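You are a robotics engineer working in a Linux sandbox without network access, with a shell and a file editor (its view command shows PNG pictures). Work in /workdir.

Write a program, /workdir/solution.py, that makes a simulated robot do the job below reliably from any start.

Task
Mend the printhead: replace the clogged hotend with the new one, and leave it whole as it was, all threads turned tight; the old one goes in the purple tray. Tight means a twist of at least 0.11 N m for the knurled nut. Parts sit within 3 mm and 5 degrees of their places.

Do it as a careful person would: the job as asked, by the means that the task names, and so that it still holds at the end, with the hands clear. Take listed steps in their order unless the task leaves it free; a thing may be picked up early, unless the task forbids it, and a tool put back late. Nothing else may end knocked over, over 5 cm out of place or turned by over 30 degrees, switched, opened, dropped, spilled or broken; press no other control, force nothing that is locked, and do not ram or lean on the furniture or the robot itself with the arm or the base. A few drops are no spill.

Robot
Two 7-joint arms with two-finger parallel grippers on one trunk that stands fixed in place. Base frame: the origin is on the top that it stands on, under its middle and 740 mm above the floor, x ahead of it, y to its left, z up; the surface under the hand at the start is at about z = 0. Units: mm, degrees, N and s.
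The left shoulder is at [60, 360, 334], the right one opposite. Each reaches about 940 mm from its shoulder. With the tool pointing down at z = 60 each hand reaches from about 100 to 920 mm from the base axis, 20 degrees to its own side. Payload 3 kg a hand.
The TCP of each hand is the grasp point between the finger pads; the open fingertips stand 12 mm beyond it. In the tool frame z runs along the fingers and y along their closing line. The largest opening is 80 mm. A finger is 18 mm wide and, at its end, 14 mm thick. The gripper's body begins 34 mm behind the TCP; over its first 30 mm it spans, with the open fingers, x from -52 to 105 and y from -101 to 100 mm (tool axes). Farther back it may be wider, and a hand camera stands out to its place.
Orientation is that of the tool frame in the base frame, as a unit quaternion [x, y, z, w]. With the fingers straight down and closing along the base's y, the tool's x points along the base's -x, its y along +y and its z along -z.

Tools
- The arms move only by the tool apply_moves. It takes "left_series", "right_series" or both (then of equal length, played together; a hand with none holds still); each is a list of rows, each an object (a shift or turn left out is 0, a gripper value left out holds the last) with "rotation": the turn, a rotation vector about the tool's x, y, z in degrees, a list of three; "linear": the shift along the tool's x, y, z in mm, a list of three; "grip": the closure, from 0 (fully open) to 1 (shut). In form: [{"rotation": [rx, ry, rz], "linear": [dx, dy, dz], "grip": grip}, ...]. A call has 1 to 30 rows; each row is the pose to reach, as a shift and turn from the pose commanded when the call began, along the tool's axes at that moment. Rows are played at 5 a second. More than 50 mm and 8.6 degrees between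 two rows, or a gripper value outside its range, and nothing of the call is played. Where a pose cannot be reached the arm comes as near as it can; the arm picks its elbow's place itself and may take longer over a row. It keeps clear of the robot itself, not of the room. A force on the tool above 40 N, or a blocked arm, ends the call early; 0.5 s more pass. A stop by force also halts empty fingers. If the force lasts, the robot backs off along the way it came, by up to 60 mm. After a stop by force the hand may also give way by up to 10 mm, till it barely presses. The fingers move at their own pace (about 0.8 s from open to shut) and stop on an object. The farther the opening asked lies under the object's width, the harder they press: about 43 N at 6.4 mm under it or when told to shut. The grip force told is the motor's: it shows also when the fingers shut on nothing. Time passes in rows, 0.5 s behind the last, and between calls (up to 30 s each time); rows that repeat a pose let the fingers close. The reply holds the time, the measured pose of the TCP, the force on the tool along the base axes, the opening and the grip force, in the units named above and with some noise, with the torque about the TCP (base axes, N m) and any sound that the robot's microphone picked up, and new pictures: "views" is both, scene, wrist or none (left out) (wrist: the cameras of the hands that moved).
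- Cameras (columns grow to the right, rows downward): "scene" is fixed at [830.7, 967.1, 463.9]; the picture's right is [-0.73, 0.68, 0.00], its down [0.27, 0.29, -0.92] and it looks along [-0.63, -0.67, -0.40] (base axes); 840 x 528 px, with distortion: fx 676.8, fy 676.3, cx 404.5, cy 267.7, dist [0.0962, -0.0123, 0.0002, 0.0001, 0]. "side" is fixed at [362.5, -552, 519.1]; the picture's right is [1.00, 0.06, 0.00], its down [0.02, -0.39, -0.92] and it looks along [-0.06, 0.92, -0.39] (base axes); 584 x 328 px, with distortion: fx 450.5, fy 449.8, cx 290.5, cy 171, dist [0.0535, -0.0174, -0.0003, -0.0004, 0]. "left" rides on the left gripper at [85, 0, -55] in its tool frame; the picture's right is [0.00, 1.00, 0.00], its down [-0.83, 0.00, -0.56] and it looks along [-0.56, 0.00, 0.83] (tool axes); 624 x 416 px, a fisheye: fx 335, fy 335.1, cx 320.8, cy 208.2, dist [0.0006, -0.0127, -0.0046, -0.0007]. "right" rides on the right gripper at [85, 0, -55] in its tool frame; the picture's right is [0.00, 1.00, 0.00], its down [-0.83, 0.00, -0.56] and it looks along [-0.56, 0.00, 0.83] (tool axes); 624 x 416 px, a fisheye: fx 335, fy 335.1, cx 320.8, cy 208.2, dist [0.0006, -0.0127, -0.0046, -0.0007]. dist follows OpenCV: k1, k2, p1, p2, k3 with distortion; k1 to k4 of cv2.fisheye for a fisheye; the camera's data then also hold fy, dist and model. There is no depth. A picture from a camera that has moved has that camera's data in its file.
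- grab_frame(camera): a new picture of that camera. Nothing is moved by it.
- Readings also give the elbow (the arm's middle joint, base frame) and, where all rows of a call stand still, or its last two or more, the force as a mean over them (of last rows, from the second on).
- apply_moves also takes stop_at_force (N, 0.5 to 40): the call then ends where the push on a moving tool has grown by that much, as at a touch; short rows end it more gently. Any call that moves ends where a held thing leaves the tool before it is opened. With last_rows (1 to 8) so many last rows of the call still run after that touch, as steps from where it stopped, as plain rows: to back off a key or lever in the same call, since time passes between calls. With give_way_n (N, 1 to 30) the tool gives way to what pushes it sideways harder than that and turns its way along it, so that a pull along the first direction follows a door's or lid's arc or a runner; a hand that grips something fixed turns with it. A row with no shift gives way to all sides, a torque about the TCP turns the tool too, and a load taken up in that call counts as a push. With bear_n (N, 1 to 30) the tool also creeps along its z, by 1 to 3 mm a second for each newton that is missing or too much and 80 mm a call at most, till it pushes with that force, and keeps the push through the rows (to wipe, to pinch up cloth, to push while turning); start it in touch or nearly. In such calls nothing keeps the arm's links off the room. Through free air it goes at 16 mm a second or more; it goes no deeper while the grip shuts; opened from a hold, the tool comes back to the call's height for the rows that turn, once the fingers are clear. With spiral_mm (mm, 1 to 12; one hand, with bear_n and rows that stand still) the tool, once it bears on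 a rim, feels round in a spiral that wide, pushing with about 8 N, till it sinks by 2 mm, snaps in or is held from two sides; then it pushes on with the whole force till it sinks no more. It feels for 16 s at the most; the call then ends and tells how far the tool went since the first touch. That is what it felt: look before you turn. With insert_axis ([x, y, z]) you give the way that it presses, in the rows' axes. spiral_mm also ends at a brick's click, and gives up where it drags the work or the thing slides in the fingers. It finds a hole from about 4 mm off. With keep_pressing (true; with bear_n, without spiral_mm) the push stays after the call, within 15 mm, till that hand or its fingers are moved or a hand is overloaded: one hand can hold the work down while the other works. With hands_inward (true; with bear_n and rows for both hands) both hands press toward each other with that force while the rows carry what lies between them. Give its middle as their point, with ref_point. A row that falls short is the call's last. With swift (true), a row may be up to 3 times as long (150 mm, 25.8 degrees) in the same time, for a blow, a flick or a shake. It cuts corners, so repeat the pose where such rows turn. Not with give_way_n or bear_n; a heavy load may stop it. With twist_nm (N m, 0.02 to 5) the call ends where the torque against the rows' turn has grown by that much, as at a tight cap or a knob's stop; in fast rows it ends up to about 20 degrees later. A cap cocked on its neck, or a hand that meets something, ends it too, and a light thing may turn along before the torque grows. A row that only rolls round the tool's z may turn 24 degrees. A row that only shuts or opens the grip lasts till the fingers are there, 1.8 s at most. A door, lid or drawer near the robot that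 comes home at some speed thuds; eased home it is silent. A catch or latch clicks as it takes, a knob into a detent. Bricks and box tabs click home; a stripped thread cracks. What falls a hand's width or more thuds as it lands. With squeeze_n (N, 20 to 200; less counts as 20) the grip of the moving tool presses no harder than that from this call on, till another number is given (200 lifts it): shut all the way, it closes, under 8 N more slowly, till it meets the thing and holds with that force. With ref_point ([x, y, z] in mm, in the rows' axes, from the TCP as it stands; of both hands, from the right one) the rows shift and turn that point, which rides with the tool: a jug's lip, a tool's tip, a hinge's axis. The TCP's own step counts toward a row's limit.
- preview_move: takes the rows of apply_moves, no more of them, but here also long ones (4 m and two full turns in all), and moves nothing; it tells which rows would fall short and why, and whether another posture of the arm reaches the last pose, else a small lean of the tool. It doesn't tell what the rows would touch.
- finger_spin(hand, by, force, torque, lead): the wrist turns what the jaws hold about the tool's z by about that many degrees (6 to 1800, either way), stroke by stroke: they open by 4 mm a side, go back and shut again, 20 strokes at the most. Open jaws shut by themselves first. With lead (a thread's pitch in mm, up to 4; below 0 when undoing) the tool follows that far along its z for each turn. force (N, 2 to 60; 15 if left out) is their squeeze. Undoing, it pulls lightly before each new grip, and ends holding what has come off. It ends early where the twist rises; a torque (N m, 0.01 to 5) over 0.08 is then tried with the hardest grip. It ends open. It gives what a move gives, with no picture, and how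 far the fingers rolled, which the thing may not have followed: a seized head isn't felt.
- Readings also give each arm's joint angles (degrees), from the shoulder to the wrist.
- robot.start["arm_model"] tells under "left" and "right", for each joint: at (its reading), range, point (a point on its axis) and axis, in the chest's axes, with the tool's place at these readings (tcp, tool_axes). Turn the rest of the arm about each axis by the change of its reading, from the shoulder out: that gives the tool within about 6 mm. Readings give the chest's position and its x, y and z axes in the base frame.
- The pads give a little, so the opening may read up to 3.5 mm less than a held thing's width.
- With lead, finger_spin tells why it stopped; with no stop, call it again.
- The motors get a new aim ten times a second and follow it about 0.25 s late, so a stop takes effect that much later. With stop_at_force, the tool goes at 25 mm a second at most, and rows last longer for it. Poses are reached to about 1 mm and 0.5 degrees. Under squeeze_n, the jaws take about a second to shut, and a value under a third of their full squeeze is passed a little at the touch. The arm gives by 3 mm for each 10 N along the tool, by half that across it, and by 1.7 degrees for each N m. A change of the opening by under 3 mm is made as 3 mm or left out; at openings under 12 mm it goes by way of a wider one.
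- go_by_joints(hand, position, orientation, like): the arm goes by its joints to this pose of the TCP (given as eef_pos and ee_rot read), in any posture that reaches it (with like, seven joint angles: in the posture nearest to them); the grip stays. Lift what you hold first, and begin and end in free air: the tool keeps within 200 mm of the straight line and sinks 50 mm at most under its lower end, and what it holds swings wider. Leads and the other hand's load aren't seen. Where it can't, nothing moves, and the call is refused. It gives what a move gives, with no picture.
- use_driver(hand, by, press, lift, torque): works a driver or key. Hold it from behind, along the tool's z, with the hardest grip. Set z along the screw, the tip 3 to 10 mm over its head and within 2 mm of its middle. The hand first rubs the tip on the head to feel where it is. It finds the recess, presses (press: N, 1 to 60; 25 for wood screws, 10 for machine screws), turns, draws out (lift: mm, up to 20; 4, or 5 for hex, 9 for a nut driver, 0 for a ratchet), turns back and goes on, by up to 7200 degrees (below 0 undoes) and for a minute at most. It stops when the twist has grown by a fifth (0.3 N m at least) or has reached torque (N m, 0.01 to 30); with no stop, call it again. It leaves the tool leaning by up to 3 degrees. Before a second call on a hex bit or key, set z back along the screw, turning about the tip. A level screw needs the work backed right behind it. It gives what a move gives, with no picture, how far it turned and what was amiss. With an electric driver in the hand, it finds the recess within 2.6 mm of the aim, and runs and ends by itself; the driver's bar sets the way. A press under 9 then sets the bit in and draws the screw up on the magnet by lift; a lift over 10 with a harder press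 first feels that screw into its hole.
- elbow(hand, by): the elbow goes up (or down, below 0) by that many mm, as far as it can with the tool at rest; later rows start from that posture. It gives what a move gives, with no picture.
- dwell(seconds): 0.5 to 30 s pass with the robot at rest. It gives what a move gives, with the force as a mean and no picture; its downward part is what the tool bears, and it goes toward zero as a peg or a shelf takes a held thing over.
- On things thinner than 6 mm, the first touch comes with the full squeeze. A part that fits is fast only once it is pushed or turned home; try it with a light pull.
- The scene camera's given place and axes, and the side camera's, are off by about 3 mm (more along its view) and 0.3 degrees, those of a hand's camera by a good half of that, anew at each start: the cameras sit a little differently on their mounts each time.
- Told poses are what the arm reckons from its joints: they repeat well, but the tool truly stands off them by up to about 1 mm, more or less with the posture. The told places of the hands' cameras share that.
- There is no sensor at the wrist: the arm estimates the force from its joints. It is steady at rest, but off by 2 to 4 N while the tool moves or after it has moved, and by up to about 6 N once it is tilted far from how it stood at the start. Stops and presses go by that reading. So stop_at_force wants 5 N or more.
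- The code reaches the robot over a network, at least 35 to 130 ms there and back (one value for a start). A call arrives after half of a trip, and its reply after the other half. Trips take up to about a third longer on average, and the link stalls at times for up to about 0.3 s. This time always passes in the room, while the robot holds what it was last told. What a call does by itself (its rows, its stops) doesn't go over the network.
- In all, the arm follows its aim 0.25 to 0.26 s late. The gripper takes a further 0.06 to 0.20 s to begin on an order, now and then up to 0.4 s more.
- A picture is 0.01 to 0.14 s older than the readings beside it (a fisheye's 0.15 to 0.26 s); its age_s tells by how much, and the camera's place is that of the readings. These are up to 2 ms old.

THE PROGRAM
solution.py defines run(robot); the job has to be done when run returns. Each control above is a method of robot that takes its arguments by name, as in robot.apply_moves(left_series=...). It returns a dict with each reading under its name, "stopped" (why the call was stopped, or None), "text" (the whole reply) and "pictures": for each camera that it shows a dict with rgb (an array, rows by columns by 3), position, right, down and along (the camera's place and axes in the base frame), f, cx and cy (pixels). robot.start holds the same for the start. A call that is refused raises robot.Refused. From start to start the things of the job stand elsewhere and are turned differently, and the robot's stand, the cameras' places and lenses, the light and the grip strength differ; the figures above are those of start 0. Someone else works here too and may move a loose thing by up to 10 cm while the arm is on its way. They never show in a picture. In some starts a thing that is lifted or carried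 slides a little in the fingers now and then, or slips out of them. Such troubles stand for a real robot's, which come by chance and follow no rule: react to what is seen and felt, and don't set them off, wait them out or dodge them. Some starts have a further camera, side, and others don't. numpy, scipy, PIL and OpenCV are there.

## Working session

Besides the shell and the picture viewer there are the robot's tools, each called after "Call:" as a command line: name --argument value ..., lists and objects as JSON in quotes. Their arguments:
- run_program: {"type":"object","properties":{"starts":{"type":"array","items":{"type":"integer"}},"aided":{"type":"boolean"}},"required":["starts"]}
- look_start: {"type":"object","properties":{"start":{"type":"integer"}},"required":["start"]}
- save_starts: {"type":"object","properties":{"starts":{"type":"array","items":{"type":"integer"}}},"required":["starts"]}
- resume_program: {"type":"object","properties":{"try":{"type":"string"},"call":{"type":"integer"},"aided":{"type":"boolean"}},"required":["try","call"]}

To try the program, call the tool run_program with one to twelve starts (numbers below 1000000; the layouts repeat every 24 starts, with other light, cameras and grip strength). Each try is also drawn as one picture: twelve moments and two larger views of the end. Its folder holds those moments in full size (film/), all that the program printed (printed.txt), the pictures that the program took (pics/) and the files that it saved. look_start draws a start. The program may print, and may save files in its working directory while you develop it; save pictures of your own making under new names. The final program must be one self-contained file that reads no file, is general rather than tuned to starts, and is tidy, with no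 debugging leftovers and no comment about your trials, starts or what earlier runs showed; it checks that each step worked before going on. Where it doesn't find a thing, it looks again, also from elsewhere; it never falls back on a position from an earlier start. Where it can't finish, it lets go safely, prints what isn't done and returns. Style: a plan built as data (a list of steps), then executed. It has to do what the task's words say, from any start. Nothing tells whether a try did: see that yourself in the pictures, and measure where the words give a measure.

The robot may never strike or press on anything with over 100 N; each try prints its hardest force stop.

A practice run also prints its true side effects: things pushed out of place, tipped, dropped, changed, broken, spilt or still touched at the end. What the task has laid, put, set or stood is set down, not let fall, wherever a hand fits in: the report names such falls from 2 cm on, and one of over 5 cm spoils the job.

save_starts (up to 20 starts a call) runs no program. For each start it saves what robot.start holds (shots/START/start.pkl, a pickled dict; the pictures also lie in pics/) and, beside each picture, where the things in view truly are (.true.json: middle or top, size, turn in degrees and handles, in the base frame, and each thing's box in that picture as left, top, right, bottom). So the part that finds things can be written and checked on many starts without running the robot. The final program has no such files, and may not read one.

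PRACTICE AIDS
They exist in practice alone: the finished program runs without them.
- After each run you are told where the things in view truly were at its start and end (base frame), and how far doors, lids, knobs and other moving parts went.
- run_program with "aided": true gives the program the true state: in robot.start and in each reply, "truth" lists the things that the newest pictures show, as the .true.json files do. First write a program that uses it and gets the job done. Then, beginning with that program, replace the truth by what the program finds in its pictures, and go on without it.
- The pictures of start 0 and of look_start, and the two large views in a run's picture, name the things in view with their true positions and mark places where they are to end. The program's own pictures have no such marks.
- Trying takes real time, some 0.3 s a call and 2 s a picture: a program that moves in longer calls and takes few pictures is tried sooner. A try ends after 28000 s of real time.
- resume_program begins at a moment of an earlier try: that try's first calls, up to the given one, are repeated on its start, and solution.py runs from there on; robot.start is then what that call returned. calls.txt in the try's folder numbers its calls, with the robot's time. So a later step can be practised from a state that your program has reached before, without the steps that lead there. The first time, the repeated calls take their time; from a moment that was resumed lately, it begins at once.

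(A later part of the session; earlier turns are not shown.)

```bash
cd /workdir; cat src/a_geometry.py src/b_shapes.py src/c_things.py
```

```text
"""Replace the clogged hotend of a printhead and put the head together again.

Units are mm, degrees and N. A pose is a 4 x 4 matrix in the base frame. Each thing has its own
frame, with the origin under its middle; on the head, +y points from the nozzle to the motor.
"""
import copy
import itertools
import re
from collections import namedtuple

import cv2
import numpy as np
from numpy.linalg import inv, norm
from scipy import ndimage
from scipy.spatial.transform import Rotation


class Trouble(Exception):
    """A step has not worked."""


# ------------------------------------------------------------------------------------ geometry

UP = np.array([0., 0., 1.])


def pose(x=0., y=0., z=0., rx=0., ry=0., rz=0.):
    """A shift and a rotation vector as a matrix."""
    matrix = np.eye(4)
    matrix[:3, :3] = Rotation.from_rotvec([rx, ry, rz], degrees=True).as_matrix()
    matrix[:3, 3] = x, y, z
    return matrix


def raised(matrix, by):
    return pose(z=by) @ matrix


def motion(start, end):
    """The shift and the rotation vector from one pose to another, in the axes of the first."""
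    step = inv(start) @ end
    return np.r_[step[:3, 3], Rotation.from_matrix(step[:3, :3]).as_rotvec(degrees=True)]


def line(start, end, step):
    """Poses along the straight way, at most `step` mm and 8 degrees apart."""
    way = motion(start, end)
    count = int(max(norm(way[:3]) / step, norm(way[3:]) / 8)) + 1
    return [start @ pose(*way * (k + 1) / count) for k in range(count)]


def carry(matrix, points):
    return np.asarray(points, float) @ matrix[:3, :3].T + matrix[:3, 3]


def unit(vectors):
    return vectors / (norm(vectors, axis=-1, keepdims=True) + 1e-12)


def dot(a, b):
    return (a * b).sum(-1)


def circle(degrees):
    return np.stack([np.cos(np.radians(degrees)), np.sin(np.radians(degrees))], -1)


def yaw_of(matrix):
    return np.degrees(np.arctan2(-matrix[0, 1], matrix[1, 1]))


def wrap(degrees, period=360.):
    return (degrees + period / 2) % period - period / 2


def level(matrix, z):
    """The pose with the same place and heading that stands upright at height `z`."""
    return pose(*matrix[:2, 3], z, rz=yaw_of(matrix))


# -------------------------------------------------------------------------------------- shapes

def beyond(a, b):
    """Signed distance from a square edge, given those from its two faces."""
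    return np.sqrt(np.maximum(a, 0) ** 2 + np.maximum(b, 0) ** 2) + np.minimum(np.maximum(a, b), 0)


class Solid:
    """A prism with rounded corners, so a box or a cylinder, that stands on the z axis of `frame`.

    `edges` names those of its edges that show well in a picture: t(op), b(ottom) and s(ides).
    """

    def __init__(self, colour, half_x, half_y, corner, bottom, top, frame, edges):
        self.colour, self.frame, self.edges = colour, frame, edges
        self.core, self.corner = np.array([half_x, half_y]) - corner, corner
        self.bottom, self.top = bottom, top
        outward = circle(np.arange(2.5, 360, 5))
        self.rim = np.sign(outward) * self.core + corner * outward

    def placed(self, frame):
        return Solid(self.colour, *(self.core + self.corner), self.corner, self.bottom, self.top,
                     frame @ self.frame, self.edges)

    def distance(self, points):
        """Signed distance of points from the surface."""
        x, y, z = np.moveaxis((points - self.frame[:3, 3]) @ self.frame[:3, :3], -1, 0)
        side = beyond(np.abs(x) - self.core[0], np.abs(y) - self.core[1]) - self.corner
        return beyond(side, np.maximum(self.bottom - z, z - self.top))

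    def slabs(self):
        """Pairs of parallel planes, just under the surface: normal, low and high offset."""
        outward = circle(np.arange(0, 180, 22.5))
        reach = np.abs(outward) @ self.core + .98 * self.corner - .2
        normals = np.r_[np.c_[outward, 0 * reach], [UP]] @ self.frame[:3, :3].T
        shift = normals @ self.frame[:3, 3]
        return np.c_[normals, np.r_[-reach, self.bottom + .2] + shift, np.r_[reach, self.top - .2] + shift]

    def end_edges(self):
        """Points on the two end faces' outlines, each with its direction."""
        loop = np.r_[self.rim, self.rim[:1]]
        run = np.r_[0, np.cumsum(norm(np.diff(loop, axis=0), axis=1))]
        count = 2 * int(np.clip(run[-1] / 5.5, 8, 32))
        at = (np.arange(count) + .25) / count * run[-1]
        points = np.c_[np.interp(at, run, loop[:, 0]), np.interp(at, run, loop[:, 1])]
        along = np.c_[unit(np.diff(loop, axis=0))[np.searchsorted(run, at) - 1], 0 * at]
        return [np.c_[carry(self.frame, np.c_[points, z + 0 * at]), along @ self.frame[:3, :3].T]
                for key, z in (('t', self.top), ('b', self.bottom)) if key in self.edges]

    def side_edges(self, eye):
        """Points on the two lines where the side wall ends as seen from `eye`."""
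        eye = carry(inv(self.frame), eye)[:2]
        rays = self.rim - eye
        bearing = np.arctan2(rays @ [eye[1], -eye[0]], -rays @ eye)
        count = int(np.clip((self.top - self.bottom) / 3, 1, 8))
        heights = self.bottom + (np.arange(count) + .5) / count * (self.top - self.bottom)
        points = [[*self.rim[k], z] for k in (bearing.argmin(), bearing.argmax()) for z in heights]
        return np.c_[carry(self.frame, points), np.tile(self.frame[:3, 2], (len(points), 1))]


def box(colour, half_x, y0, y1, bottom, top, x=0., corner=0., edges='tbs'):
    return Solid(colour, half_x, (y1 - y0) / 2, corner, bottom, top, pose(x, (y0 + y1) / 2), edges)


def post(colour, radius, bottom, top, x=0., y=0., edges='tbs'):
    return Solid(colour, radius, radius, radius, bottom, top, pose(x, y), edges)


def ring(radius, z, x=0., y=0., colour=None):
    """The rim of a hole or of a flat mark."""
    return post(colour, radius, z - .41, z, x, y, 't')


def barrel(colour, radius, y0, y1, edges='tbs'):
    """A cylinder on the axis of a hotend."""
    return Solid(colour, radius, radius, radius, y0, y1, pose(z=11, rx=-90), edges)


class Shape:
    """Solids that belong together, and further lines that are drawn on them."""

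    def __init__(self, solids, lines=np.zeros((0, 6))):
        self.solids, self.lines = solids, lines
        self.slabs = np.array([solid.slabs() for solid in solids if solid.top - solid.bottom > .5])
        self.fixed_edges = np.vstack([lines] + [edge for solid in solids for edge in solid.end_edges()])

    def placed(self, frame):
        lines = np.c_[carry(frame, self.lines[:, :3]), self.lines[:, 3:] @ frame[:3, :3].T]
        return Shape([solid.placed(frame) for solid in self.solids], lines)

    def joined(self, other):
        return Shape(self.solids + other.solids, np.r_[self.lines, other.lines])

    def distance(self, points):
        return np.min([solid.distance(points) for solid in self.solids if solid.top - solid.bottom > .5], 0)

    def hides(self, points, eye):
        normals = self.slabs[..., :3]
        start, slope = normals @ points.T, normals @ (eye - points).T + 1e-9
        low, high = (self.slabs[..., 3:4] - start) / slope, (self.slabs[..., 4:] - start) / slope
        enter, leave = np.minimum(low, high).max(1), np.maximum(low, high).min(1)
        return (np.maximum(enter, 0) < np.minimum(leave, 1)).any(0)

    def edges(self, eye):
        """The edge points that are seen from `eye`, each with its direction."""
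        edges = np.vstack([self.fixed_edges] + [s.side_edges(eye) for s in self.solids if 's' in s.edges])
        return edges[~self.hides(edges[:, :3], eye)]


# -------------------------------------------------------------------------------------- things

STUDS = ((-20, 20), (20, -20))
STUD_TOP = 101
PITCH = .7
THREAD = 4.3  # how far a nut rises till it is free
BLOCK_GRIP = 0, -23, 19  # on a hotend's heater block, which is 2 mm higher than wide
TRAY_FLOOR = 4


def polyline(corners, count):
    corners = np.array(corners, float)
    return np.array([[*(a + share * (b - a)), *unit(b - a)]
                     for a, b in zip(corners, corners[1:]) for share in (np.arange(count) + .5) / count])


def carriage_shape():
    solids = [box('dark', 57.7, -53.7, 101.7, 0, 13, corner=8.5, edges='tb'),
              box('green', 30.5, -32, 92, 24, 31, edges=''),
              box('green', 26, -32, -14, 31, 45, edges=''), box('green', 26, 14, 26, 31, 45, edges=''),
              box('pale', 21, 45, 87, 31, 66, corner=5.3, edges='t'), ring(8.87, 66, y=66), ring(5.5, 66, y=66)]
    solids += [ring(2.57, 67, x, 66 + y) for x in (-15.46, 15.46) for y in (-15.46, 15.46)]
    return Shape(solids + [post(None, 2, 45, STUD_TOP, x, y, '') for x, y in STUDS])


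def plate_shape(colour, half, height, rings=(), lines=np.zeros((0, 6))):
    holes = [ring(2.28, height, x, y) for x in (-20, 20) for y in (-20, 20)]
    return Shape([box(colour, half, -half, half, 0, height, corner=3.1), *holes, *rings], lines)


def honeycomb():
    cells = [8.59 * np.array([a + b / 2, .866 * b]) for a in range(-2, 3) for b in range(-2, 3) if abs(a + b) < 3]
    return np.array([[*(cell + 3.25 * n), 7.9, -n[1], n[0], 0] for cell in cells for n in circle(np.arange(0, 360, 60))])


def bridge_shape(colour, front, gap, arch, horns=()):
    """A bar on two legs, with a hole through each leg."""
    solids = [box(colour, 26, front, 6, arch, 13.7, edges='ts'), ring(2.39, 13.7, -20), ring(2.39, 13.7, 20)]
    solids += [box(colour, (26 - gap) / 2, front, 6, 0, arch, x=side * (26 + gap) / 2, edges='bs') for side in (-1, 1)]
    lines = [polyline([(-gap, y, arch), (gap, y, arch)], 6) for y in (front, 6)]
    lines += [polyline([(side * x, y, 10.8) for x, y in horns], 2) for side in (-1, 1) if horns]
    return Shape(solids, np.vstack(lines))


def hotend_shape(colour):
    return Shape([box(colour, 9.3, -27.5, -16.3, 1, 21.6, corner=.8), barrel('steel', 10.7, -12.2, 12.85),
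                  barrel('steel', 7.75, 14, 17.8, 'ts'), barrel('steel', 5, 17.8, 23.8, ''),
                  barrel('steel', 7.8, 23.8, 27.8)])


# A way in which a thing can lie. `bulk` encloses it, `period` is the turn after which it looks the
# same, and `grips` are where the fingers can close on it: (turn about z, y of the middle, width).
Side = namedtuple('Side', 'shape bulk period grips', defaults=((),))


def tumbling(upright, spin=0.):
    """The sides that a thing lies on as it is tipped over its x axis: upright, on edge and upside down."""
    solid, sides = upright.bulk.solids[0], [upright]
    middle = carry(solid.frame, [0, 0, solid.top / 2])
    for angle, period in ((90, 360), (180, upright.period)):
        turn = pose(rx=angle) @ pose(rz=spin)
        x, y, z = np.abs(turn[:3, :3] @ [*solid.core + solid.corner, solid.top / 2])
        sides.append(Side(upright.shape.placed(raised(turn @ pose(*-middle), z)),
                          Shape([box(None, x, -y, y, 0, 2 * z)]), period, [(0, 0, 2 * x)]))
    return sides


class Thing:
    """A thing of the job, and where it is known to be: on the table, on the head or in a hand.

    The first of its `sides` is the upright one; a quarter turn in a side's last grip leads to the one before.
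    `seat` is its pose on the head, and `grip_height` that of the TCP when it is held for the work there.
    """

    def __init__(self, name, sides, seat=None, grip_height=14.):
        self.name, self.sides, self.upright, self.seat, self.grip_height = name, sides, sides[0], seat, grip_height
        self.holder = self.offset = None
        self.lost, self.fallen = True, False
        self.lay(self.upright)
        self.radius = max(norm(carry(s.frame, np.c_[s.rim, 0 * s.rim[:, 0]]), axis=1).max() for s in self.bulk.solids)

    def lay(self, side):
        self.side, (self.shape, self.bulk, self.period, self.grips) = side, side
        self.width, self.height = side.grips[0][2] if side.grips else 0, side.bulk.solids[0].top

    @property
    def place(self):
        return self.holder.place @ self.offset if self.holder else self.offset

    def put(self, place, holder=None):
        self.holder, self.offset, self.lost = holder, inv(holder.place) @ place if holder else place, False

    def lose(self):
        """Take note that the thing has to be looked for, round the place where it was."""
        self.put(level(self.place, 0))
        self.lost, self.fallen = True, len(self.sides) > 1

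    def grasp(self, turn=0., y=0., lean=0., tilt=0.):
        """A deep grasp on the table, in the thing's frame; at turn 0 the camera is on its +y side.

        The hand leans about the fingers' closing line, away from the camera, and tilts along it.
        """
        tool = pose(0, y, self.height / 2, rz=turn - 90) @ pose(rx=tilt) @ pose(ry=180 + lean) @ pose(z=-5)
        tips = carry(tool, [(x, side * (self.width / 2 + 16), 12) for x in (-9, 9) for side in (-1, 1)])
        return raised(tool, max(1.5 - tips[:, 2].min(), 0))

    def square_grasp(self, turn):
        """The upright grasp that also serves on the head."""
        return pose(0, self.grips[0][1], self.grip_height, rz=turn - 90) @ pose(ry=180)

    def distance(self, points):
        return self.bulk.distance(carry(inv(self.place), points))


def carriage():
    bulk = [box(None, 58, -54, 102, 0, 13), box(None, 31, -45, 92, 0, 67), box(None, 29, -29, 29, 0, 104)]
    return Thing('carriage', [Side(carriage_shape(), Shape(bulk), 360, [(0, 68, 42)])], grip_height=62)


def tray():
    solids = [box('purple', 70, -55, 55, 26.59, 27, corner=12, edges='t')]
    for side in (-1, 1):
        solids += [box(None, 2, -47, 47, 0, 27, x=68 * side, edges=''),
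                   box(None, 62, 53 * side - 2, 53 * side + 2, 0, 27, edges='')]
    return Thing('tray', [Side(Shape(solids), Shape([box(None, 70, -55, 55, 0, 28, corner=12)]), 180)])


def hotend(name, colour):
    grips = [(0, 0, 22), (0, 8, 22), BLOCK_GRIP, (90, -3.5, 63)]
    upright = Side(hotend_shape(colour), Shape([box(None, 11, -35, 28, 0, 22)]), 360, grips)
    rolled = upright._replace(shape=upright.shape.placed(pose(z=11, ry=90) @ pose(z=-11)))
    return Thing(name, [upright, rolled], pose(0, .4, 34), 21.5)


def clamp():
    upright = Side(bridge_shape('blue', -6, 9, 8.25), Shape([box(None, 26, -6, 6, 0, 14)]), 180,
                   [(0, 0, 52), (90, 0, 12)])
    return Thing('clamp', tumbling(upright), pose(0, 20, 45), 17.5)


def duct():
    shape = bridge_shape('orange', -16, 11.7, 11.6, ((25.5, -16), (15.7, -23.8), (7.3, -23.8), (11.7, -16)))
    upright = Side(shape, Shape([box(None, 26, -24, 6, 0, 14)]), 360, [(0, -3, 52)])
    return Thing('duct', tumbling(upright, 180), pose(0, -20, 45), 17.5)


def plate(name, shape, half, height, period, seat):
    grips = [(turn, 0, 2 * half) for turn in (0, 90)]
    upright = Side(shape, Shape([box(None, half, -half, half, 0, height)]), period, grips)
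    return Thing(name, tumbling(upright), pose(z=seat))


def knurled_nut(name, stud):
    shape = Shape([post('brass', 8.65, 3, 11.85), post('brass', 5, 0, 3, edges='b'), ring(2.15, 11.85), ring(2.15, 0)])
    return Thing(name, tumbling(Side(shape, Shape([post(None, 9, 0, 12)]), 0, [(0, 0, 18)])), pose(*stud, 92))


def make_things():
    shroud = plate_shape('green', 26.45, 9.5, [ring(19, 9.5, colour='wood')])
    fan = plate_shape('black', 24.85, 14.65, [ring(23.5, 14.65), ring(9.1, 14.6, colour='brass')])
    grille = plate_shape('pale', 25, 7.9, lines=honeycomb())
    things = [carriage(), tray(), hotend('new hotend', 'red'), hotend('old hotend', 'black'), clamp(), duct(),
              plate('shroud', shroud, 26.5, 10, 90, 59), plate('fan', fan, 25, 15, 90, 69),
              plate('grille', grille, 25, 8, 180, 84),
              knurled_nut('rear nut', STUDS[0]), knurled_nut('front nut', STUDS[1])]
    return {thing.name: thing for thing in things}
```

```bash
cd /workdir; cat src/d_vision.py src/e_kinematics.py
```

```text
# -------------------------------------------------------------------------------------- vision

CAMERA = pose(85, 0, -55, rz=90) @ pose(rx=-34.2)
FINGER_LINE = .69  # below this share of its height, a picture shows the hand itself

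# Log red over green, log green over blue and log brightness, each less that of the wooden top:
# the usual value and its spread.
COLOURS = {
    'wood': ((0, -.01, -.1), (.045, .08, .5)),
    'pale': ((-.12, -.18, -.1), (.05, .06, .5)),
    'steel': ((-.15, -.29, -.5), (.06, .08, .45)),
    'dark': ((-.18, -.32, -1.2), (.07, .09, .45)),
    'black': ((-.14, -.28, -1.85), (.09, .12, .55)),
    'green': ((-.26, -.14, -.85), (.08, .1, .5)),
    'brass': ((.09, .6, -.5), (.1, .22, .65)),
    'blue': ((-.57, -.87, -.6), (.17, .22, .6)),
    'orange': ((.5, .5, -.5), (.16, .24, .6)),
    'red': ((.76, -.05, -.75), (.2, .17, .6)),
    'purple': ((.28, -1.1, -.6), (.19, .3, .6)),
}


def gripper(opening):
    """Fingers and palm in the tool frame."""
    solids = [box(None, 24, -103, 103, -100, -33)]
    for side in (-1, 1):
        for half_x, inner, outer, back, front in ((11, 1.5, 17, -9, 14), (13, 2, 32, -40, -8)):
            solids.append(box(None, half_x, *sorted(side * (opening / 2 + np.array([inner, outer]))), back, front))
    return Shape(solids)


class View:
    """One picture of a hand camera, with the pose of the tool that took it."""

    def __init__(self, picture, tcp, opening, mount):
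        self.picture, self.mount = picture, mount
        self.tool = pose(*tcp)
        self.tool[:3, :3] = np.array([picture['right'], picture['down'], picture['along']]).T @ CAMERA[:3, :3].T
        self.image = cv2.GaussianBlur(picture['rgb'].astype(np.float32), (0, 0), .6)
        self.blinds = [(gripper(opening), self.tool)]
        self.clear = np.ones(self.image.shape[:2], np.float32)
        self.clear[int(FINGER_LINE * len(self.clear)):] = 0
        logs = np.log(cv2.GaussianBlur(self.image, (0, 0), .8) + 8)
        self.tones = np.dstack([logs[..., 0] - logs[..., 1], logs[..., 1] - logs[..., 2], logs.mean(2)])
        some = self.tones[::3, ::3].reshape(-1, 3)
        wood = some[((some > (.07, .2, 4.5)) & (some < (.27, .46, 6))).all(1)]
        self.tones -= np.median(wood, axis=0) if len(wood) > .02 * len(some) else (.15, .32, 4.9)

    @property
    def eye(self):
        return (self.tool @ self.mount)[:3, 3]

    def project(self, points, correction=np.eye(4)):
        local = carry(inv(self.tool @ self.mount @ correction), points)
        radius = np.hypot(local[..., 0], local[..., 1]) + 1e-9
        angle = np.minimum(np.arctan2(radius, local[..., 2]), 1.3)
        bent = angle * np.polyval([*self.picture['dist'][::-1], 1], angle * angle) / radius
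        p = self.picture
        return local[..., :2] * bent[..., None] * [p['f'], p['fy']] + [p['cx'], p['cy']]

    def shows(self, points):
        pixels = self.project(points)
        seen = ((pixels > 5) & (pixels < np.array(self.image.shape[1::-1]) - 6)).all(-1)
        for shape, place in self.blinds:
            seen &= ~shape.hides(carry(inv(place), points), carry(inv(place), self.eye))
        return seen

    def silhouette(self, solids):
        mask = np.zeros(self.image.shape[:2], np.uint8)
        for solid in solids:
            heights = np.linspace(solid.bottom, solid.top, 6)
            outline = carry(solid.frame, [(*point, z) for point in solid.rim[::4] for z in heights])
            outline = outline[carry(inv(self.tool @ self.mount), outline)[:, 2] > 30]
            if len(outline):
                cv2.fillConvexPoly(mask, cv2.convexHull(self.project(outline).astype(np.int32)), 1)
        return mask

    def without(self, solids):
        """The same view, with no colours where these solids show."""
        view = copy.copy(self)
        view.clear = self.clear * (1 - self.silhouette(solids))
        return view

    def likeness(self, colour):
        usual, spread = np.array(COLOURS[colour], np.float32)
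        return np.exp(-.35 * (((self.tones - usual) / spread) ** 2).sum(2))

    def spread_out(self, image, grid):
        """The image's values where a grid of points shows in it, and how well each point is seen."""
        columns, rows = np.moveaxis(self.project(grid).astype(np.float32), -1, 0)
        values, seen = (cv2.remap(layer, columns, rows, cv2.INTER_LINEAR) for layer in (image, self.clear))
        rays = self.eye - grid
        return values, seen * np.maximum(rays[..., 2], 0) ** 2 / dot(rays, rays) ** 2

    def contrast(self, pixels, normals, offsets):
        """How fast the colour changes along each normal, at offsets half a pixel apart."""
        steps = np.r_[offsets[0] - .5, offsets, offsets[-1] + .5]
        profile = 0
        for aside in (-.7, 0, .7):
            at = (pixels + aside * normals[:, ::-1] * [1, -1])[:, None] + steps[:, None] * normals[:, None]
            at = at.astype(np.float32)
            profile = profile + cv2.remap(self.image, at[..., 0], at[..., 1], cv2.INTER_CUBIC) / 3
        return norm(profile[:, 2:] - profile[:, :-2], axis=2)


def sight(view, shape, place, free):
    """Where the shape's edges should show, their normals, and how they move with each unknown."""
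    edges = shape.edges(carry(inv(place), view.eye))
    edges = edges[view.shows(carry(place, edges[:, :3]))]
    points = carry(place, edges[:, :3])
    pixels = view.project(points)
    normals = unit(view.project(carry(place, edges[:, :3] + .2 * edges[:, 3:])) - pixels)[:, ::-1] * [1, -1]
    slopes = []
    for k in free:
        nudge = pose(*np.eye(6)[k % 6] * .01)
        moved = view.project(carry(place @ nudge, edges[:, :3])) if k < 6 else view.project(points, nudge)
        slopes.append(dot(moved - pixels, normals) / .01)
    return pixels, normals, np.array(slopes).T


def snap(views, shape, guess, spans):
    """The pose within `spans` of the guess at which most edges meet a contrast, and its score."""
    free = np.flatnonzero(spans)
    total, count, trials = 0, 0, None
    for view in views:
        pixels, normals, slopes = sight(view, shape, guess, free)
        if len(pixels) < 10:
            continue
        if trials is None:
            travel = np.percentile(np.abs(slopes), 80, axis=0) * np.array(spans)[free]
            trials = np.array(list(itertools.product(*(
                np.linspace(-span, span, 2 * int(np.clip(far / 1.3, 1, 11)) + 1)
                for span, far in zip(np.array(spans)[free], travel)))), np.float32)
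        reach = int(np.abs(slopes).max(0) @ np.array(spans)[free]) + 6
        contrast = np.sqrt(view.contrast(pixels, normals, np.arange(-reach, reach + .1, .5)))
        ridge = ndimage.gaussian_filter1d(contrast, 1) - ndimage.gaussian_filter1d(contrast, 7)
        index = np.rint(2 * (trials @ slopes.T.astype(np.float32) + reach)).astype(int)
        total = total + np.minimum(ridge, 1.5)[np.arange(len(pixels)), index].sum(1)
        count += len(pixels)
    if not count:
        return guess, 0.
    step = np.zeros(6)
    step[free] = trials[total.argmax()]
    return guess @ pose(*step), total.max() / count


def fit(views, shape, guess, slack):
    """Lay the shape's edges on those in the pictures; returns the pose and the share that agrees.

    `slack` is how far each of the pose's six numbers may be off the guess; with six more numbers,
    the camera's place on its mount is found as well.
    """
    slack = np.array(slack, float)
    free = np.flatnonzero(slack)
    place, moved, share = guess, np.zeros(len(free)), 0.
    for reach in (3.5, 2.5, 2, 1.5, 1.5):
        offsets = np.arange(-reach - .5, reach + .6, .5)
        slopes, misses, strengths = [], [], []
        for view in views:
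            pixels, normals, slope = sight(view, shape, place, free)
            if len(pixels) < 10:
                continue
            contrast = view.contrast(pixels, normals, offsets)
            before, middle, after = contrast[:, :-2], contrast[:, 1:-1], contrast[:, 2:]
            peaks = (middle >= before) * (middle > after) * middle
            best = np.arange(len(pixels)), (peaks * np.exp(-.8 * (offsets[1:-1] / reach) ** 2)).argmax(1)
            bend = np.minimum((before - 2 * middle + after)[best], -1e-6)
            slopes.append(slope)
            misses.append(offsets[1:-1][best[1]] + np.clip(.25 * (before - after)[best] / bend, -.25, .25))
            strengths.append(np.clip((peaks[best] - 3) / 10, 0, 1))
        if not slopes:
            return guess, 0.
        slope, miss, strength = np.vstack(slopes), np.hstack(misses), np.hstack(strengths)
        change, prior = np.zeros(len(free)), slack[free] ** -2
        for _ in range(8):
            weight = 4 * strength / (1 + (4 * (miss - slope @ change) / reach) ** 2) ** 2
            change = np.linalg.solve(np.diag(prior) + slope.T @ (slope * weight[:, None]),
                                     slope.T @ (weight * miss) - prior * moved)
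        moved += change
        step = np.zeros(12)
        step[free] = change
        place = place @ pose(*step[:6])
        for view in views:
            view.mount = view.mount @ pose(*step[6:])
        share = ((np.abs(miss - slope @ change) < .7) & (strength > .15)).mean()
    return place, share


def ground(low, high, step, z=0.):
    """A level grid of points."""
    x, y = np.meshgrid(np.arange(low[0], high[0], step), np.arange(low[1], high[1], step), indexing='ij')
    return np.dstack([x, y, np.full(x.shape, z)])


def colour_marks(shape, on_table):
    """Points on top of a shape, and on the table round it, grouped by their colour and height."""
    corners = np.vstack([carry(s.frame, np.c_[s.rim, np.full(len(s.rim), z)])
                         for s in shape.solids for z in (s.bottom, s.top)])
    low, high = corners.min(0), corners.max(0)
    step = np.sqrt(np.prod((high - low)[:2])) / 9
    points = ground(low + step / 2, high, step).reshape(-1, 3)
    owners = [None] * len(points)
    for solid in shape.solids:
        middle = carry(solid.frame, [0, 0, (solid.top + solid.bottom) / 2])
        top = middle[2] + (solid.top - solid.bottom) / 2 * abs(solid.frame[2, 2])
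        for k in np.flatnonzero(solid.distance(points + middle * UP) < 0):
            if solid.colour and (owners[k] is None or top >= owners[k][1] - .5):
                owners[k] = solid.colour, round(top)
    marks = {owner: points[[o == owner for o in owners], :2] for owner in set(owners) if owner}
    if on_table:
        outward = np.clip(1.4 * circle(np.arange(0, 360, 15)), -1, 1)
        marks['wood', 4] = (low + high)[:2] / 2 + outward * ((high - low)[:2] / 2 + 9)
    return marks


def colour_scores(views, side, middle, span, step, floor=0.):
    """How well a thing's colours show round a point: the places, the headings, and a score for each pair."""
    low, high = middle[:2] - span, middle[:2] + span
    marks = colour_marks(side.shape, floor == 0)
    rim = int(max(norm(points, axis=1).max() for points in marks.values()) / step) + 2
    maps = {}
    for colour in {colour for colour, _ in marks}:
        layers = [view.likeness(colour) for view in views]
        for height in (height for other, height in marks if other == colour):
            grid = ground(low - rim * step, high + rim * step, step, floor + height)
            values, weights = np.array([v.spread_out(layer, grid) for v, layer in zip(views, layers)]).swapaxes(0, 1)
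            maps[colour, height] = ((values * weights).sum(0) / (weights.sum(0) + 1e-9)).astype(np.float32)
    rows, columns = grid.shape[0] - 2 * rim, grid.shape[1] - 2 * rim
    yaws, scores = np.arange(0, max(side.period, 1), 10), []
    for yaw in yaws:
        logs = []
        for key, points in marks.items():
            cells = rim + np.rint(points @ pose(rz=yaw)[:2, :2].T / step).astype(int)
            logs.append(np.log(sum(maps[key][i:i + rows, j:j + columns] for i, j in cells) / len(cells) + .03))
        scores.append(np.exp(np.average(logs, axis=0, weights=[len(points) ** .5 for points in marks.values()])))
    return grid[rim:-rim, rim:-rim], yaws, np.array(scores)


def search(views, side, middle, span, step, floor=0.):
    """The likeliest places of a thing at the height `floor`, by its colours: (score, pose), best first."""
    places, yaws, scores = colour_scores(views, side, middle, span, step, floor)
    scores, turns, found = scores.max(0), scores.argmax(0), []
    for _ in range(3):
        best = np.unravel_index(scores.argmax(), scores.shape)
        found.append((scores[best], pose(*places[best][:2], floor, rz=yaws[turns[best]])))
        scores[norm(places - places[best], axis=2) < 40] = 0
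    return found


# ---------------------------------------------------------------------------------- kinematics

# The right arm; the left one is its mirror image.
SHOULDER = np.array([60., -360., 334.])
MIRROR = {'right': np.array([1., 1., 1.]), 'left': np.array([1., -1., 1.])}
LOWEST, HIGHEST = np.array([[-164, -99, -164, 6, -164, -33, -209], [164, 99, 164, 174, 164, 179, 119.]])
UPPER_ARM, FOREARM, ELBOW_OFFSET, WRIST_OFFSET, HAND_LENGTH = 316, 384, 82.5, 88, 207

# For each joint: its axis, its place on the link before, and balls (x, y, z, radius) that fill its own link.
LINKS = (
    ('z', (0, 0, 0), ((0, 0, -150, 58), (0, -36, -76, 60), (0, -72, 0, 57), (0, 0, 0, 57))),
    ('y', (0, 0, 0), ((0, 72, 0, 57), (0, 36, 76, 60), (0, 0, 150, 58))),
    ('z', (0, 0, 0), ((0, 0, 220, 58), (41, 28, 268, 62), (ELBOW_OFFSET, 55, UPPER_ARM, 57))),
    ('y', (ELBOW_OFFSET, 0, UPPER_ARM), ((0, -55, 0, 57), (-41, -28, 50, 60), (-ELBOW_OFFSET, 0, 110, 58))),
    ('z', (-ELBOW_OFFSET, 0, FOREARM), ((0, 15, -205, 58), (0, 55, -135, 48), (0, 72, -65, 45), (0, 75, 0, 55))),
    ('y', (0, 0, 0), ((0, 0, 0, 50), (-WRIST_OFFSET, 0, -30, 47))),
    ('z', (-WRIST_OFFSET, 0, 0), ((0, 0, 65, 48),)),
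)
RADII = [ball[3] for _, _, balls in LINKS for ball in balls]
TRUNK, FOLDING = 8, 15  # the balls before the first of these are the shoulder; those from the second on can meet it


def angle_about(axis, start, end):
    return np.degrees(np.arctan2(dot(np.cross(start, end), axis), dot(start, end)))


def postures(hand, tool):
    """All joint angles that reach a pose, one row for each degree of the last joint and each branch."""
    mirror = MIRROR[hand]
    axes = mirror[:, None] * tool[:3, :3] * mirror
    rolls = np.arange(LOWEST[6], HIGHEST[6])
    wrist_branch, shoulder_branch = np.repeat([[1, -1, 1, -1], [1, 1, -1, -1]], len(rolls), 1)[..., None]
    rolls = np.tile(rolls, 4)
    outward = circle(180 - rolls) @ axes[:, :2].T
    sixth = np.cross(outward, axes[:, 2])
    span = mirror * tool[:3, 3] - HAND_LENGTH * axes[:, 2] - WRIST_OFFSET * outward - SHOULDER
    length, span = norm(span, axis=1, keepdims=True), unit(span)
    upper, lower = np.hypot(UPPER_ARM, ELBOW_OFFSET), np.hypot(FOREARM, ELBOW_OFFSET)
    with np.errstate(invalid='ignore'):
        at_wrist, at_shoulder = (np.arccos((length ** 2 + near ** 2 - far ** 2) / (2 * length * near))
                                 + np.arcsin(ELBOW_OFFSET / near) for near, far in ((lower, upper), (upper, lower)))
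        flat = span - dot(span, sixth)[:, None] * sixth
        share = np.cos(at_wrist) / norm(flat, axis=1, keepdims=True)
        fifth = share * unit(flat) + wrist_branch * np.sqrt(1 - share ** 2) * np.cross(sixth, unit(flat))
    fourth = unit(np.cross(span, fifth))
    third = np.cos(at_shoulder) * span + np.sin(at_shoulder) * np.cross(span, fourth)
    second = shoulder_branch * unit(np.cross(UP, third))
    joints = np.c_[angle_about(UP, [0, 1, 0], second), angle_about(second, UP, third),
                   angle_about(third, second, fourth), np.degrees(at_wrist + at_shoulder),
                   angle_about(fifth, fourth, sixth), angle_about(sixth, fifth, axes[:, 2]), rolls]
    return joints[((joints >= LOWEST) & (joints <= HIGHEST)).all(1)]


def thinned(joints, step):
    """Those of a run of postures that are about `step` degrees apart."""
    run = np.cumsum(np.minimum(norm(np.diff(joints, axis=0, prepend=np.inf), axis=1), step))
    return joints[np.unique(run // step, return_index=True)[1]]


def skeleton(hand, joints):
    """For rows of joint angles: the poses of the tool, and the balls that fill the arm."""
    mirror, turn, origin, centres = MIRROR[hand], np.eye(3), SHOULDER, []
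    for angles, (axis, offset, balls) in zip(joints.T, LINKS):
        origin = origin + turn @ offset
        turn = turn @ Rotation.from_euler(axis, angles[:, None], degrees=True).as_matrix()
        centres.append(origin[..., None, :] + np.array(balls)[:, :3] @ turn.swapaxes(1, 2))
    tools = np.tile(np.eye(4), (len(joints), 1, 1))
    tools[:, :3, :3] = mirror[:, None] * turn * mirror
    tools[:, :3, 3] = mirror * (origin + HAND_LENGTH * turn[..., 2])
    return tools, np.dstack([mirror * np.concatenate(centres, 1), np.tile(RADII, (len(joints), 1))])


def hand_balls(opening):
    """Balls that fill the wrist, the camera, the palm and, the last four, the fingers, in the tool frame."""
    balls = [(0, 0, -195, 46), (0, 0, -66, 32), (-38, 0, -80, 22), (50, 0, -80, 18), (90, 0, -60, 24)]
    for y, z, radius in ((42, -66, 32), (80, -78, 28), (84, -52, 20),
                         (opening / 2 + 17, -20, 15), (opening / 2 + 7, 1, 11)):
        balls += [(0, y, z, radius), (0, -y, z, radius)]
    return np.array(balls, float)


def ball_gaps(some, others):
    """The free space between each of some balls and the nearest of the others."""
    some, others = some[..., :, None, :], others[..., None, :, :]
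    return (norm(some[..., :3] - others[..., :3], axis=-1) - some[..., 3] - others[..., 3]).min(-1)


def outlook(hand, bearing, distance, height, pitch=0.):
    """The plain posture for a tool that looks down, at a bearing from its shoulder towards its own side."""
    shoulder = MIRROR[hand] * SHOULDER
    turn = pose(*shoulder[:2], height, rz=bearing * np.sign(shoulder[1]))
    joints = postures(hand, turn @ pose(distance, ry=180 + pitch))
    return joints[(joints ** 2 @ [.5, 0, 1, 0, 1, 0, 0]).argmin()]


def direct(hand, start, end):
    """Whether the tool keeps near the straight line while the joints go from one posture to another."""
    path = skeleton(hand, np.linspace(start, end, 15))[0][:, :3, 3]
    wide = norm(path - np.linspace(path[0], path[-1], 15), axis=1).max()
    return wide < 160 and path[:, 2].min() > path[[0, -1], 2].min() - 38


def strain(joints):
    """How awkward each posture is: twisted, or close to the end of a joint's range."""
    room = np.minimum(joints - LOWEST, HIGHEST - joints)
    twist = np.abs(joints[:, 2]) / 60 + np.abs(joints[:, 4]) / 60
    return twist + (np.maximum(1 - room / [20, 20, 20, 10, 12, 8, 30], 0) ** 2).sum(1) * 6
```

```bash
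cd /workdir; cat src/f_room.py src/g_arm.py src/h_planner.py
```

```text
# ---------------------------------------------------------------------------------------- room

def stand():
    """The arms' columns and the mast between them."""
    solids = [post(None, 46, 0, 90), box(None, 85, -32, 32, 85, 125, x=-20),
              Solid(None, 18, 18, 18, 0, 700, pose(0, 3, 100, ry=-10.3), '')]
    for y in (-360, 360):
        solids += [box(None, 113, y - 92, y + 92, 0, 40, x=20, corner=75), post(None, 82, 0, 230, 60, y),
                   post(None, 97, 70, 150, 60, y)]
    return Shape(solids)


def disc(radius):
    return cv2.getStructuringElement(cv2.MORPH_ELLIPSE, (2 * radius + 1, 2 * radius + 1))


class Room:
    """What stands on the table, apart from the things of the job, and where its top is bare."""

    LOW, HIGH, CELL, FINE, TALLEST, CLUTTER = np.array([-260, -960, 0]), np.array([1060, 960, 480]), 12, 4, 280, 45

    def __init__(self):
        self.stand = stand()
        self.columns = [post(None, 60, 0, 340, 60, y) for y in (-360, 360)]
        axes = (np.arange(low, high, self.CELL) for low, high in zip(self.LOW, (*self.HIGH[:2], self.TALLEST)))
        self.voxels = np.stack(np.meshgrid(*axes, indexing='ij'), -1).astype(np.float32) + self.CELL / 2
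        self.votes = np.zeros((3, *self.voxels.shape[:3]), np.float32)
        self.top = ground(self.LOW, self.HIGH, self.FINE)
        self.wood, self.weight = np.zeros((2, *self.top.shape[:2]))
        self.bare = np.zeros(self.top.shape[:2])
        self.fill(np.full(self.voxels.shape[:2], self.TALLEST))

    def fill(self, heights):
        free = heights[..., None] < np.arange(self.CELL / 2, self.HIGH[2], self.CELL)
        self.heights, self.field = heights, (ndimage.distance_transform_edt(free) - .5) * self.CELL

    def add(self, view, solids):
        """Carve away the space in front of the table tops and of the known `solids`."""
        red, green, bright = np.moveaxis(cv2.GaussianBlur(view.tones, (0, 0), .8), 2, 0)
        wood = (np.abs(red) < .075) & (green > -.1) & (green < .2) & (bright > -1.1)
        grey = (np.abs(red + .21) < .045) & (np.abs(green + .35) < .065) & (bright > -.45)
        card = (np.abs(red + .11) < .06) & (np.abs(green + .19) < .1) & ((bright > -.35) | (green > -.16))
        wood, grey, card = (cv2.morphologyEx(mask.astype(np.uint8), cv2.MORPH_OPEN, disc(radius))
                            for mask, radius in ((wood, 2), (grey, 4), (card, 1)))
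        empty = cv2.erode(wood | grey, disc(1)) | cv2.dilate(view.silhouette(solids), disc(4))
        telling = empty | (1 - cv2.dilate(view.silhouette(self.stand.solids + self.columns), disc(8)))
        telling[view.clear == 0] = 0
        layers = np.dstack([empty, telling, cv2.morphologyEx(card, cv2.MORPH_CLOSE, disc(12))]) * telling[..., None]
        pixels = view.project(self.voxels).reshape(len(self.voxels), -1, 2).astype(np.float32)
        votes = cv2.remap(layers, pixels, None, cv2.INTER_NEAREST).reshape(self.voxels.shape)
        self.votes += np.moveaxis(votes, 3, 0)
        values, weight = view.spread_out(wood.astype(np.float32), self.top)
        self.wood, self.weight = self.wood + values * weight, self.weight + weight

    def settle(self, solids):
        """Turn the votes into distances: low clutter counts, and tall cards that stand on a table."""
        self.bare = ndimage.distance_transform_edt(self.wood > .6 * self.weight + 1e-12) * self.FINE
        corners = cv2.convexHull(np.argwhere(self.bare > 40)[:, ::-1] * self.FINE // self.CELL)
        (empty, looks, cards), heights = self.votes, self.voxels[..., 2]
        feet = self.voxels[:, :, 0]
        other_tops = ndimage.binary_opening((empty[..., 0] > 0) & (self.bare_radius(feet) == 0), disc(10))
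        tables = cv2.fillConvexPoly(cv2.dilate(other_tops.astype(np.uint8), disc(3)), corners, 1)
        solid = (empty == 0) & (looks > 0)
        by_the_mast = (self.voxels[..., 0] < 110) & (np.abs(self.voxels[..., 1]) < 300)
        card = ndimage.binary_opening(solid & (cards > .55 * looks) & ~by_the_mast, np.ones((2, 2, 2)))
        labels = ndimage.label(card)[0]
        tall = (labels > 0) & np.isin(labels, labels[..., 0][tables > 0])
        unseen = (empty == 0) & (looks < 2) & (heights > 2 * self.CLUTTER)
        tall = ndimage.binary_propagation(tall, np.ones((1, 1, 3)), tall | unseen)
        clear = (self.bare_radius(feet) > 16) | (Shape(solids).distance(feet) < 24)
        self.fill(((tall | (solid & (heights < self.CLUTTER))) * heights).max(2) * ~clear)

    def distance(self, points):
        index = np.moveaxis((points - self.LOW) / self.CELL - .5, -1, 0)
        return ndimage.map_coordinates(self.field, index, order=1, mode='nearest')

    def bare_radius(self, points):
        index = np.moveaxis((points[..., :2] - self.LOW[:2]) / self.FINE, -1, 0)
        return ndimage.map_coordinates(self.bare, index, order=1)




# ----------------------------------------------------------------------------------------- arm

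class Arm:
    """One arm: where its tool is (`place`), where it was last told to be (`aim`) and what it holds."""

    def __init__(self, robot, hand):
        self.robot, self.hand = robot, hand
        self.mount, self.doubt = CAMERA, 3.
        self.rest = outlook(hand, 140, 620, 520)
        self.load, self.awkward, self.refused = None, [], []
        self.read(robot.start)
        self.aim, self.hover = self.place, 420

    def read(self, reply):
        self.place = pose(*reply[f'{self.hand}_eef_pos'])
        self.place[:3, :3] = Rotation.from_quat(reply[f'{self.hand}_ee_rot']).as_matrix()
        self.joints = np.array(reply[f'{self.hand}_joint angles'], float)
        self.opening, self.squeeze = reply[f'{self.hand}_grip_width'], reply[f'{self.hand}_grip_force']
        if self.load and self.squeeze < 4:
            thing, self.load, self.aim = self.load, None, self.place
            thing.lose()
            raise Trouble(f'the {thing.name} slipped out of the fingers')

    def rows(self, way):
        """The rows for a list of (pose, opening or None)."""
        steps = [motion(self.aim, tool).tolist() for tool, _ in way]
        return [{'linear': step[:3], 'rotation': step[3:], **({} if opening is None else {'grip': 1 - opening / 80})}
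                for step, (_, opening) in zip(steps, way)]

    def reachable(self, tools):
        """How many of these poses, one after the other, are in reach."""
        rows = self.rows([(tool, None) for tool in tools])
        text = self.robot.preview_move(**{f'{self.hand}_series': rows})['text']
        short = re.search(r'fall short\D*(\d+)', text)
        return int(short[1]) - 1 if short else len(tools)

    def play(self, way, force=None):
        """Go through a list of (pose, opening or None); with `force`, tells whether a touch ended it."""
        options = {'stop_at_force': force} if force else {}
        for first in range(0, len(way), 30):
            part = way[first:first + 30]
            reply = self.robot.apply_moves(**{f'{self.hand}_series': self.rows(part)}, **options)
            tools, self.aim = [self.aim] + [tool for tool, _ in part], part[-1][0]
            self.read(reply)
            if reply['stopped'] and force and "row's line" in reply['text']:
                passed = [tool for start, end in zip(tools, tools[1:]) for tool in line(start, end, .2)]
                self.aim = min(passed, key=lambda tool: norm(tool[:3, 3] - self.place[:3, 3]))
                return True
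            self.check_arrival(reply)
        return False

    def check_arrival(self, reply):
        miss = motion(self.aim, self.place)
        if reply['stopped'] or norm(miss[:3]) > 6 or norm(miss[3:]) > 4:
            self.aim = self.place
            self.awkward.append(self.joints)
            raise Trouble(reply['stopped'] or f'the {self.hand} arm fell short')

    def move(self, goal, step=40., opening=None):
        self.play([(tool, opening) for tool in line(self.aim, goal, step)])

    def feel(self, goal, force, slowly=14.):
        """Go straight to a pose, the last stretch slowly; tells whether something was touched."""
        way = motion(self.aim, goal)
        share = 1 - slowly / (norm(way[:3]) + 1e-6)
        near = self.aim @ pose(*way * max(share, 0))
        tools = (line(self.aim, near, 5) if share > 0 else []) + line(near, goal, 2)
        return self.play([(tool, None) for tool in tools], force)

    def grip(self, opening):
        self.play([(self.aim, opening)])

    def rise(self):
        """Go straight up to the height that the tool came down from, as far as that is in reach."""
        if self.hover > self.aim[2, 3] + 1:
            way = line(self.aim, raised(self.aim, self.hover - self.aim[2, 3]), 25)
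            self.play([(tool, None) for tool in way[:self.reachable(way)]])

    def swing(self, goal):
        """Take the joints straight to a posture, in as many legs as the robot wants; tells whether it got there."""
        for _ in range(8):
            legs = [goal] + [self.joints + share * (goal - self.joints) for share in (.7, .5, .35, .2)]
            legs = [leg for leg in legs if leg is goal or np.abs(leg - self.joints).max() > 12]
            reached = next((leg for leg in legs if direct(self.hand, self.joints, leg) and self.go(leg)), None)
            if reached is None or reached is goal:
                break
        if reached is not goal:
            self.refused.append((self.joints + goal) / 2)
        return reached is goal

    def go(self, joints):
        """Go to a posture by the joints; tells whether the robot would do so."""
        tool = skeleton(self.hand, joints[None])[0][0]
        orientation = Rotation.from_matrix(tool[:3, :3]).as_quat().tolist()
        try:
            reply = self.robot.go_by_joints(hand=self.hand, position=tool[:3, 3].tolist(), orientation=orientation,
                                            like=joints.tolist())
        except self.robot.Refused:
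            return False
        self.aim, self.hover = tool, tool[2, 3]
        self.read(reply)
        self.check_arrival(reply)
        return True

    def tighten(self, torque):
        """Let the wrist turn what is between the fingers; tells whether the twist rose to `torque`."""
        reply = self.robot.finger_spin(hand=self.hand, by=240, force=20, torque=torque, lead=PITCH)
        self.read(reply)
        self.aim = self.place
        return 'rose to the torque' in reply['text']

    def look(self, opening=None):
        """Come to rest, with the fingers at this opening, and take a picture."""
        self.grip(opening)
        picture = self.robot.grab_frame(camera=self.hand)['pictures'][self.hand]
        return View(picture, self.place[:3, 3], self.opening, self.mount)


# ------------------------------------------------------------------------------------- planner

Reach = namedtuple('Reach', 'cost joints', defaults=(np.inf, None))

MARGIN, NARROW = 25, 8  # the free space that is wanted round the arm, and the least that will do
SHYNESS = 14  # the robot keeps its own parts this far apart
OVER_STUDS = 132  # the lowest TCP height at which a held part clears the head


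def cheapest(options, price, patience=60):
    """The (cost, option) with the lowest cost; an option is a tuple that begins with a cost of its own."""
    best = np.inf, None
    for option in sorted(options, key=lambda option: option[0]):
        if option[0] >= best[0] or patience == 0:
            break
        cost = option[0] + price(*option[1:])
        patience -= bool(np.isfinite(cost))
        best = min(best, (cost, option), key=lambda pair: pair[0])
    return best


class Planner:
    """Chooses postures and ways that keep an arm off the room, the things and the robot itself."""

    def __init__(self, things, arms):
        self.things, self.room, self.random = things, Room(), np.random.default_rng(0)
        self.blocked = []  # poses that the tool did not get to
        self.idle = {arm.hand: skeleton(other.hand, other.rest[None])[1][0, :10] for arm, other in zip(arms, arms[::-1])}

    def gaps(self, arm, balls, touching=(), grounded=0):
        """The least free space round sets of balls; the last `grounded` of each may touch the table."""
        points, radii = balls[..., :3], balls[..., 3]
        floor = np.minimum(points[..., 2], self.room.distance(points) + np.interp(points[..., 2], (50, 100), (2, -6)))
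        floor[..., floor.shape[-1] - grounded:] = np.inf
        free, low = np.minimum(floor, self.room.stand.distance(points) - SHYNESS), points[..., 2] - radii < 150
        for thing in self.things:
            if low.any() and not (thing.holder or thing.lost or thing in touching):
                free[low] = np.minimum(free[low], thing.distance(points[low]))
        return np.minimum(free - radii, ball_gaps(balls, self.idle[arm.hand]) - SHYNESS).min(-1)

    def arm_gaps(self, arm, joints, hand):
        """For rows of joint angles: the balls of the `hand`, and the free space round the rest of the arm."""
        tools, balls = skeleton(arm.hand, joints)
        hands = np.tile(hand, (len(joints), 1, 1))
        hands[..., :3] = hand[:, :3] @ tools[:, :3, :3].swapaxes(1, 2) + tools[:, None, :3, 3]
        own = ball_gaps(np.concatenate([hands, balls[:, FOLDING:]], 1), balls[:, :TRUNK]).min(-1) - SHYNESS
        return hands, np.minimum(own, self.gaps(arm, balls[:, TRUNK:]))

    def priced(self, arm, tool, opening, touching=()):
        """The postures that reach a pose, and how awkward each is; infinitely so if it touches something."""
        hand = hand_balls(opening)
        gap = self.gaps(arm, np.c_[carry(tool, hand[:, :3]), hand[:, 3]], touching, 4)
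        joints = postures(arm.hand, tool) if gap > 0 else np.zeros((0, 7))
        joints = thinned(joints[np.abs(joints[:, 2]) < 110], 16)
        if not len(joints):
            return joints, np.zeros(0)
        gaps = np.minimum(self.arm_gaps(arm, joints, hand)[1], gap)
        failures = sum(np.abs(joints - tried).max(1) < 20 for tried in arm.awkward)
        costs = strain(joints) + 5 * np.maximum(1 - gaps / (MARGIN + 5), 0) ** 2 + 4 * failures
        return joints, np.where(gaps > 0, costs, np.inf)

    def reach(self, arm, tool, opening, touching=(), lowest=70):
        """The best posture over a pose, at least `lowest` high, from which the tool can go straight down to it."""
        best = Reach()
        joints, costs = self.priced(arm, tool, opening, touching)
        failures = sum(norm(motion(tool, tried)) < 10 for tried in self.blocked)
        for height, fine in ((45, 0), (75, 3), (105, 1.2), (OVER_STUDS, .6), (155, 0)):
            if np.isfinite(costs).any() and height >= tool[2, 3] - 5:
                above, prices = self.priced(arm, raised(tool, height - tool[2, 3]), opening, touching)
                jumps = norm(above[:, None] - joints, axis=2)
                smooth = jumps.min(1) < 40
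                joints, costs = above[smooth], np.maximum(prices, costs[jumps.argmin(1)])[smooth]
                totals = costs + fine + 3 * failures + np.abs(joints - arm.joints).max(1, initial=0) / 400
                if height >= lowest and totals.min(initial=np.inf) < best.cost:
                    best = Reach(totals.min(), joints[totals.argmin()])
        return best

    def sweep(self, arm, joints, touching=()):
        """The free space round the whole arm and its load, for rows of joint angles."""
        hand = hand_balls(arm.opening)
        if arm.load:
            solid = arm.load.bulk.solids[0]
            rim = carry(solid.frame, np.c_[solid.rim[4::9], np.full(8, solid.bottom)])
            hand = np.r_[hand, np.c_[carry(arm.load.offset, rim), np.zeros(8)]]
        hands, gaps = self.arm_gaps(arm, joints, hand)
        return np.minimum(gaps, self.gaps(arm, hands, touching))

    def targets(self, arm, ends, trees):
        """Postures to grow the trees towards: first the plain ways round, then ever more at random."""
        axes = np.eye(7)
        own = axes[0] + axes[6]
        high = outlook(arm.hand, 0, 450, 450) * (1 - own)
        yield ends[1]
        for lift in (10, 22, 45):
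            yield from (joints - lift * axes[1] for joints in (*ends, ends.mean(0)))
        for count in range(500):
            tree = trees[count % 2]
            joints = tree[self.random.integers(len(tree))][-1]
            yield joints * own + high if count % 5 == 0 else joints + self.random.normal(0, 14, 7)

    def route(self, arm, goal):
        """A roomy way to a posture, found by growing a tree of ways from each end; None if there is none."""
        def advance(start, end):
            joints = np.linspace(start, end, int(np.abs(end - start).max() / 2) + 2)
            wanted = np.minimum((end_gaps + np.abs(joints[:, None] - ends).max(2) / 2).min(1), margin) - 3
            free = self.sweep(arm, joints) > wanted
            for refused in arm.refused:
                free &= np.abs(joints - refused).max(1) > 3
            return end if free.all() else joints[int(.7 * free.argmin())]

        ends, trees = np.array([arm.joints, goal]), ([[arm.joints]], [[goal]])
        end_gaps = self.sweep(arm, ends)
        for count, target in enumerate(self.targets(arm, ends, trees)):
            margin, target = np.interp(count, (100, 400), (MARGIN, NARROW)), np.clip(target, LOWEST + 4, HIGHEST - 4)
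            for tree in trees[::(-1) ** count]:
                branch = min(tree, key=lambda way: norm(way[-1] - target))
                target = advance(branch[-1], target)
                tree.append(branch + [target])
            if trees[0][-1][-1] is trees[1][-1][-1]:
                break
        else:
            return None
        rest, way = trees[0][-1][1:] + trees[1][-1][-2::-1], [arm.joints]
        while rest:
            skip = next((k for k in range(len(rest) - 1, 0, -1) if advance(way[-1], rest[k]) is rest[k]), 0)
            way, rest = way + [rest[skip]], rest[skip + 1:]
        return way[1:]

    def spots(self, thing, near, arms):
        """Bare places on the table for a thing, as (cost, pose): near a point, and handy for these arms."""
        points = ground(near[:2] - 600, near[:2] + 600, 24).reshape(-1, 3)
        bare = self.room.bare_radius(points)
        space = np.min([bare] + [other.distance(points + 5 * UP) - 10 for other in self.things
                                 if other is not thing and not (other.holder or other.lost)], axis=0)
        costs = norm(points[:, :2] - near[:2], axis=1) / 150 + np.maximum(thing.radius + 35 - space, 0) / 20
        costs += np.maximum(160 - points[:, 0], 0) / 40 + np.maximum(100 - bare, 0) / 50
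        for arm in arms:
            away = norm((points - MIRROR[arm.hand] * SHOULDER)[:, :2], axis=1)
            costs += np.maximum(np.abs(away - 540) - 200, 0) / 30
            space[np.abs(away - 500) > 290] = 0
        return [(cost, pose(*point)) for cost, point, free in zip(costs, points, space) if free > thing.radius + 20]

    def can_slide(self, thing, goal):
        """Whether there is bare table all along a thing's straight way to a pose."""
        solid = thing.bulk.solids[0]
        sole = carry(solid.frame, ground(-solid.core - 15, solid.core + 20, 10, 5))
        points = np.array([carry(place, sole) for place in line(thing.place, goal, 20)])
        points = points[thing.distance(points) > 25]
        others = [other for other in self.things if other is not thing and not (other.holder or other.lost)]
        return np.min([self.room.bare_radius(points)] + [other.distance(points) for other in others], initial=1) > 0

    def viewpoints(self, arm, target):
        """Postures that look down on the surroundings of a point, from different sides; the best first."""
        found = []
        for yaw in range(0, 360, 60):
            options = [(abs(lean) / 20, pose(*target[:2], rz=yaw) @ pose(ry=180 + lean) @ pose(42, 0, -230))
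                       for lean in (0, -15, 15, -30, 30)]
            cost, option = cheapest(options, lambda tool: self.priced(arm, tool, 80)[1].min(initial=np.inf))
            if option:
                joints, costs = self.priced(arm, option[1], 80)
                found.append((cost, joints[costs.argmin()]))
        return sorted(found, key=lambda pair: pair[0])
```

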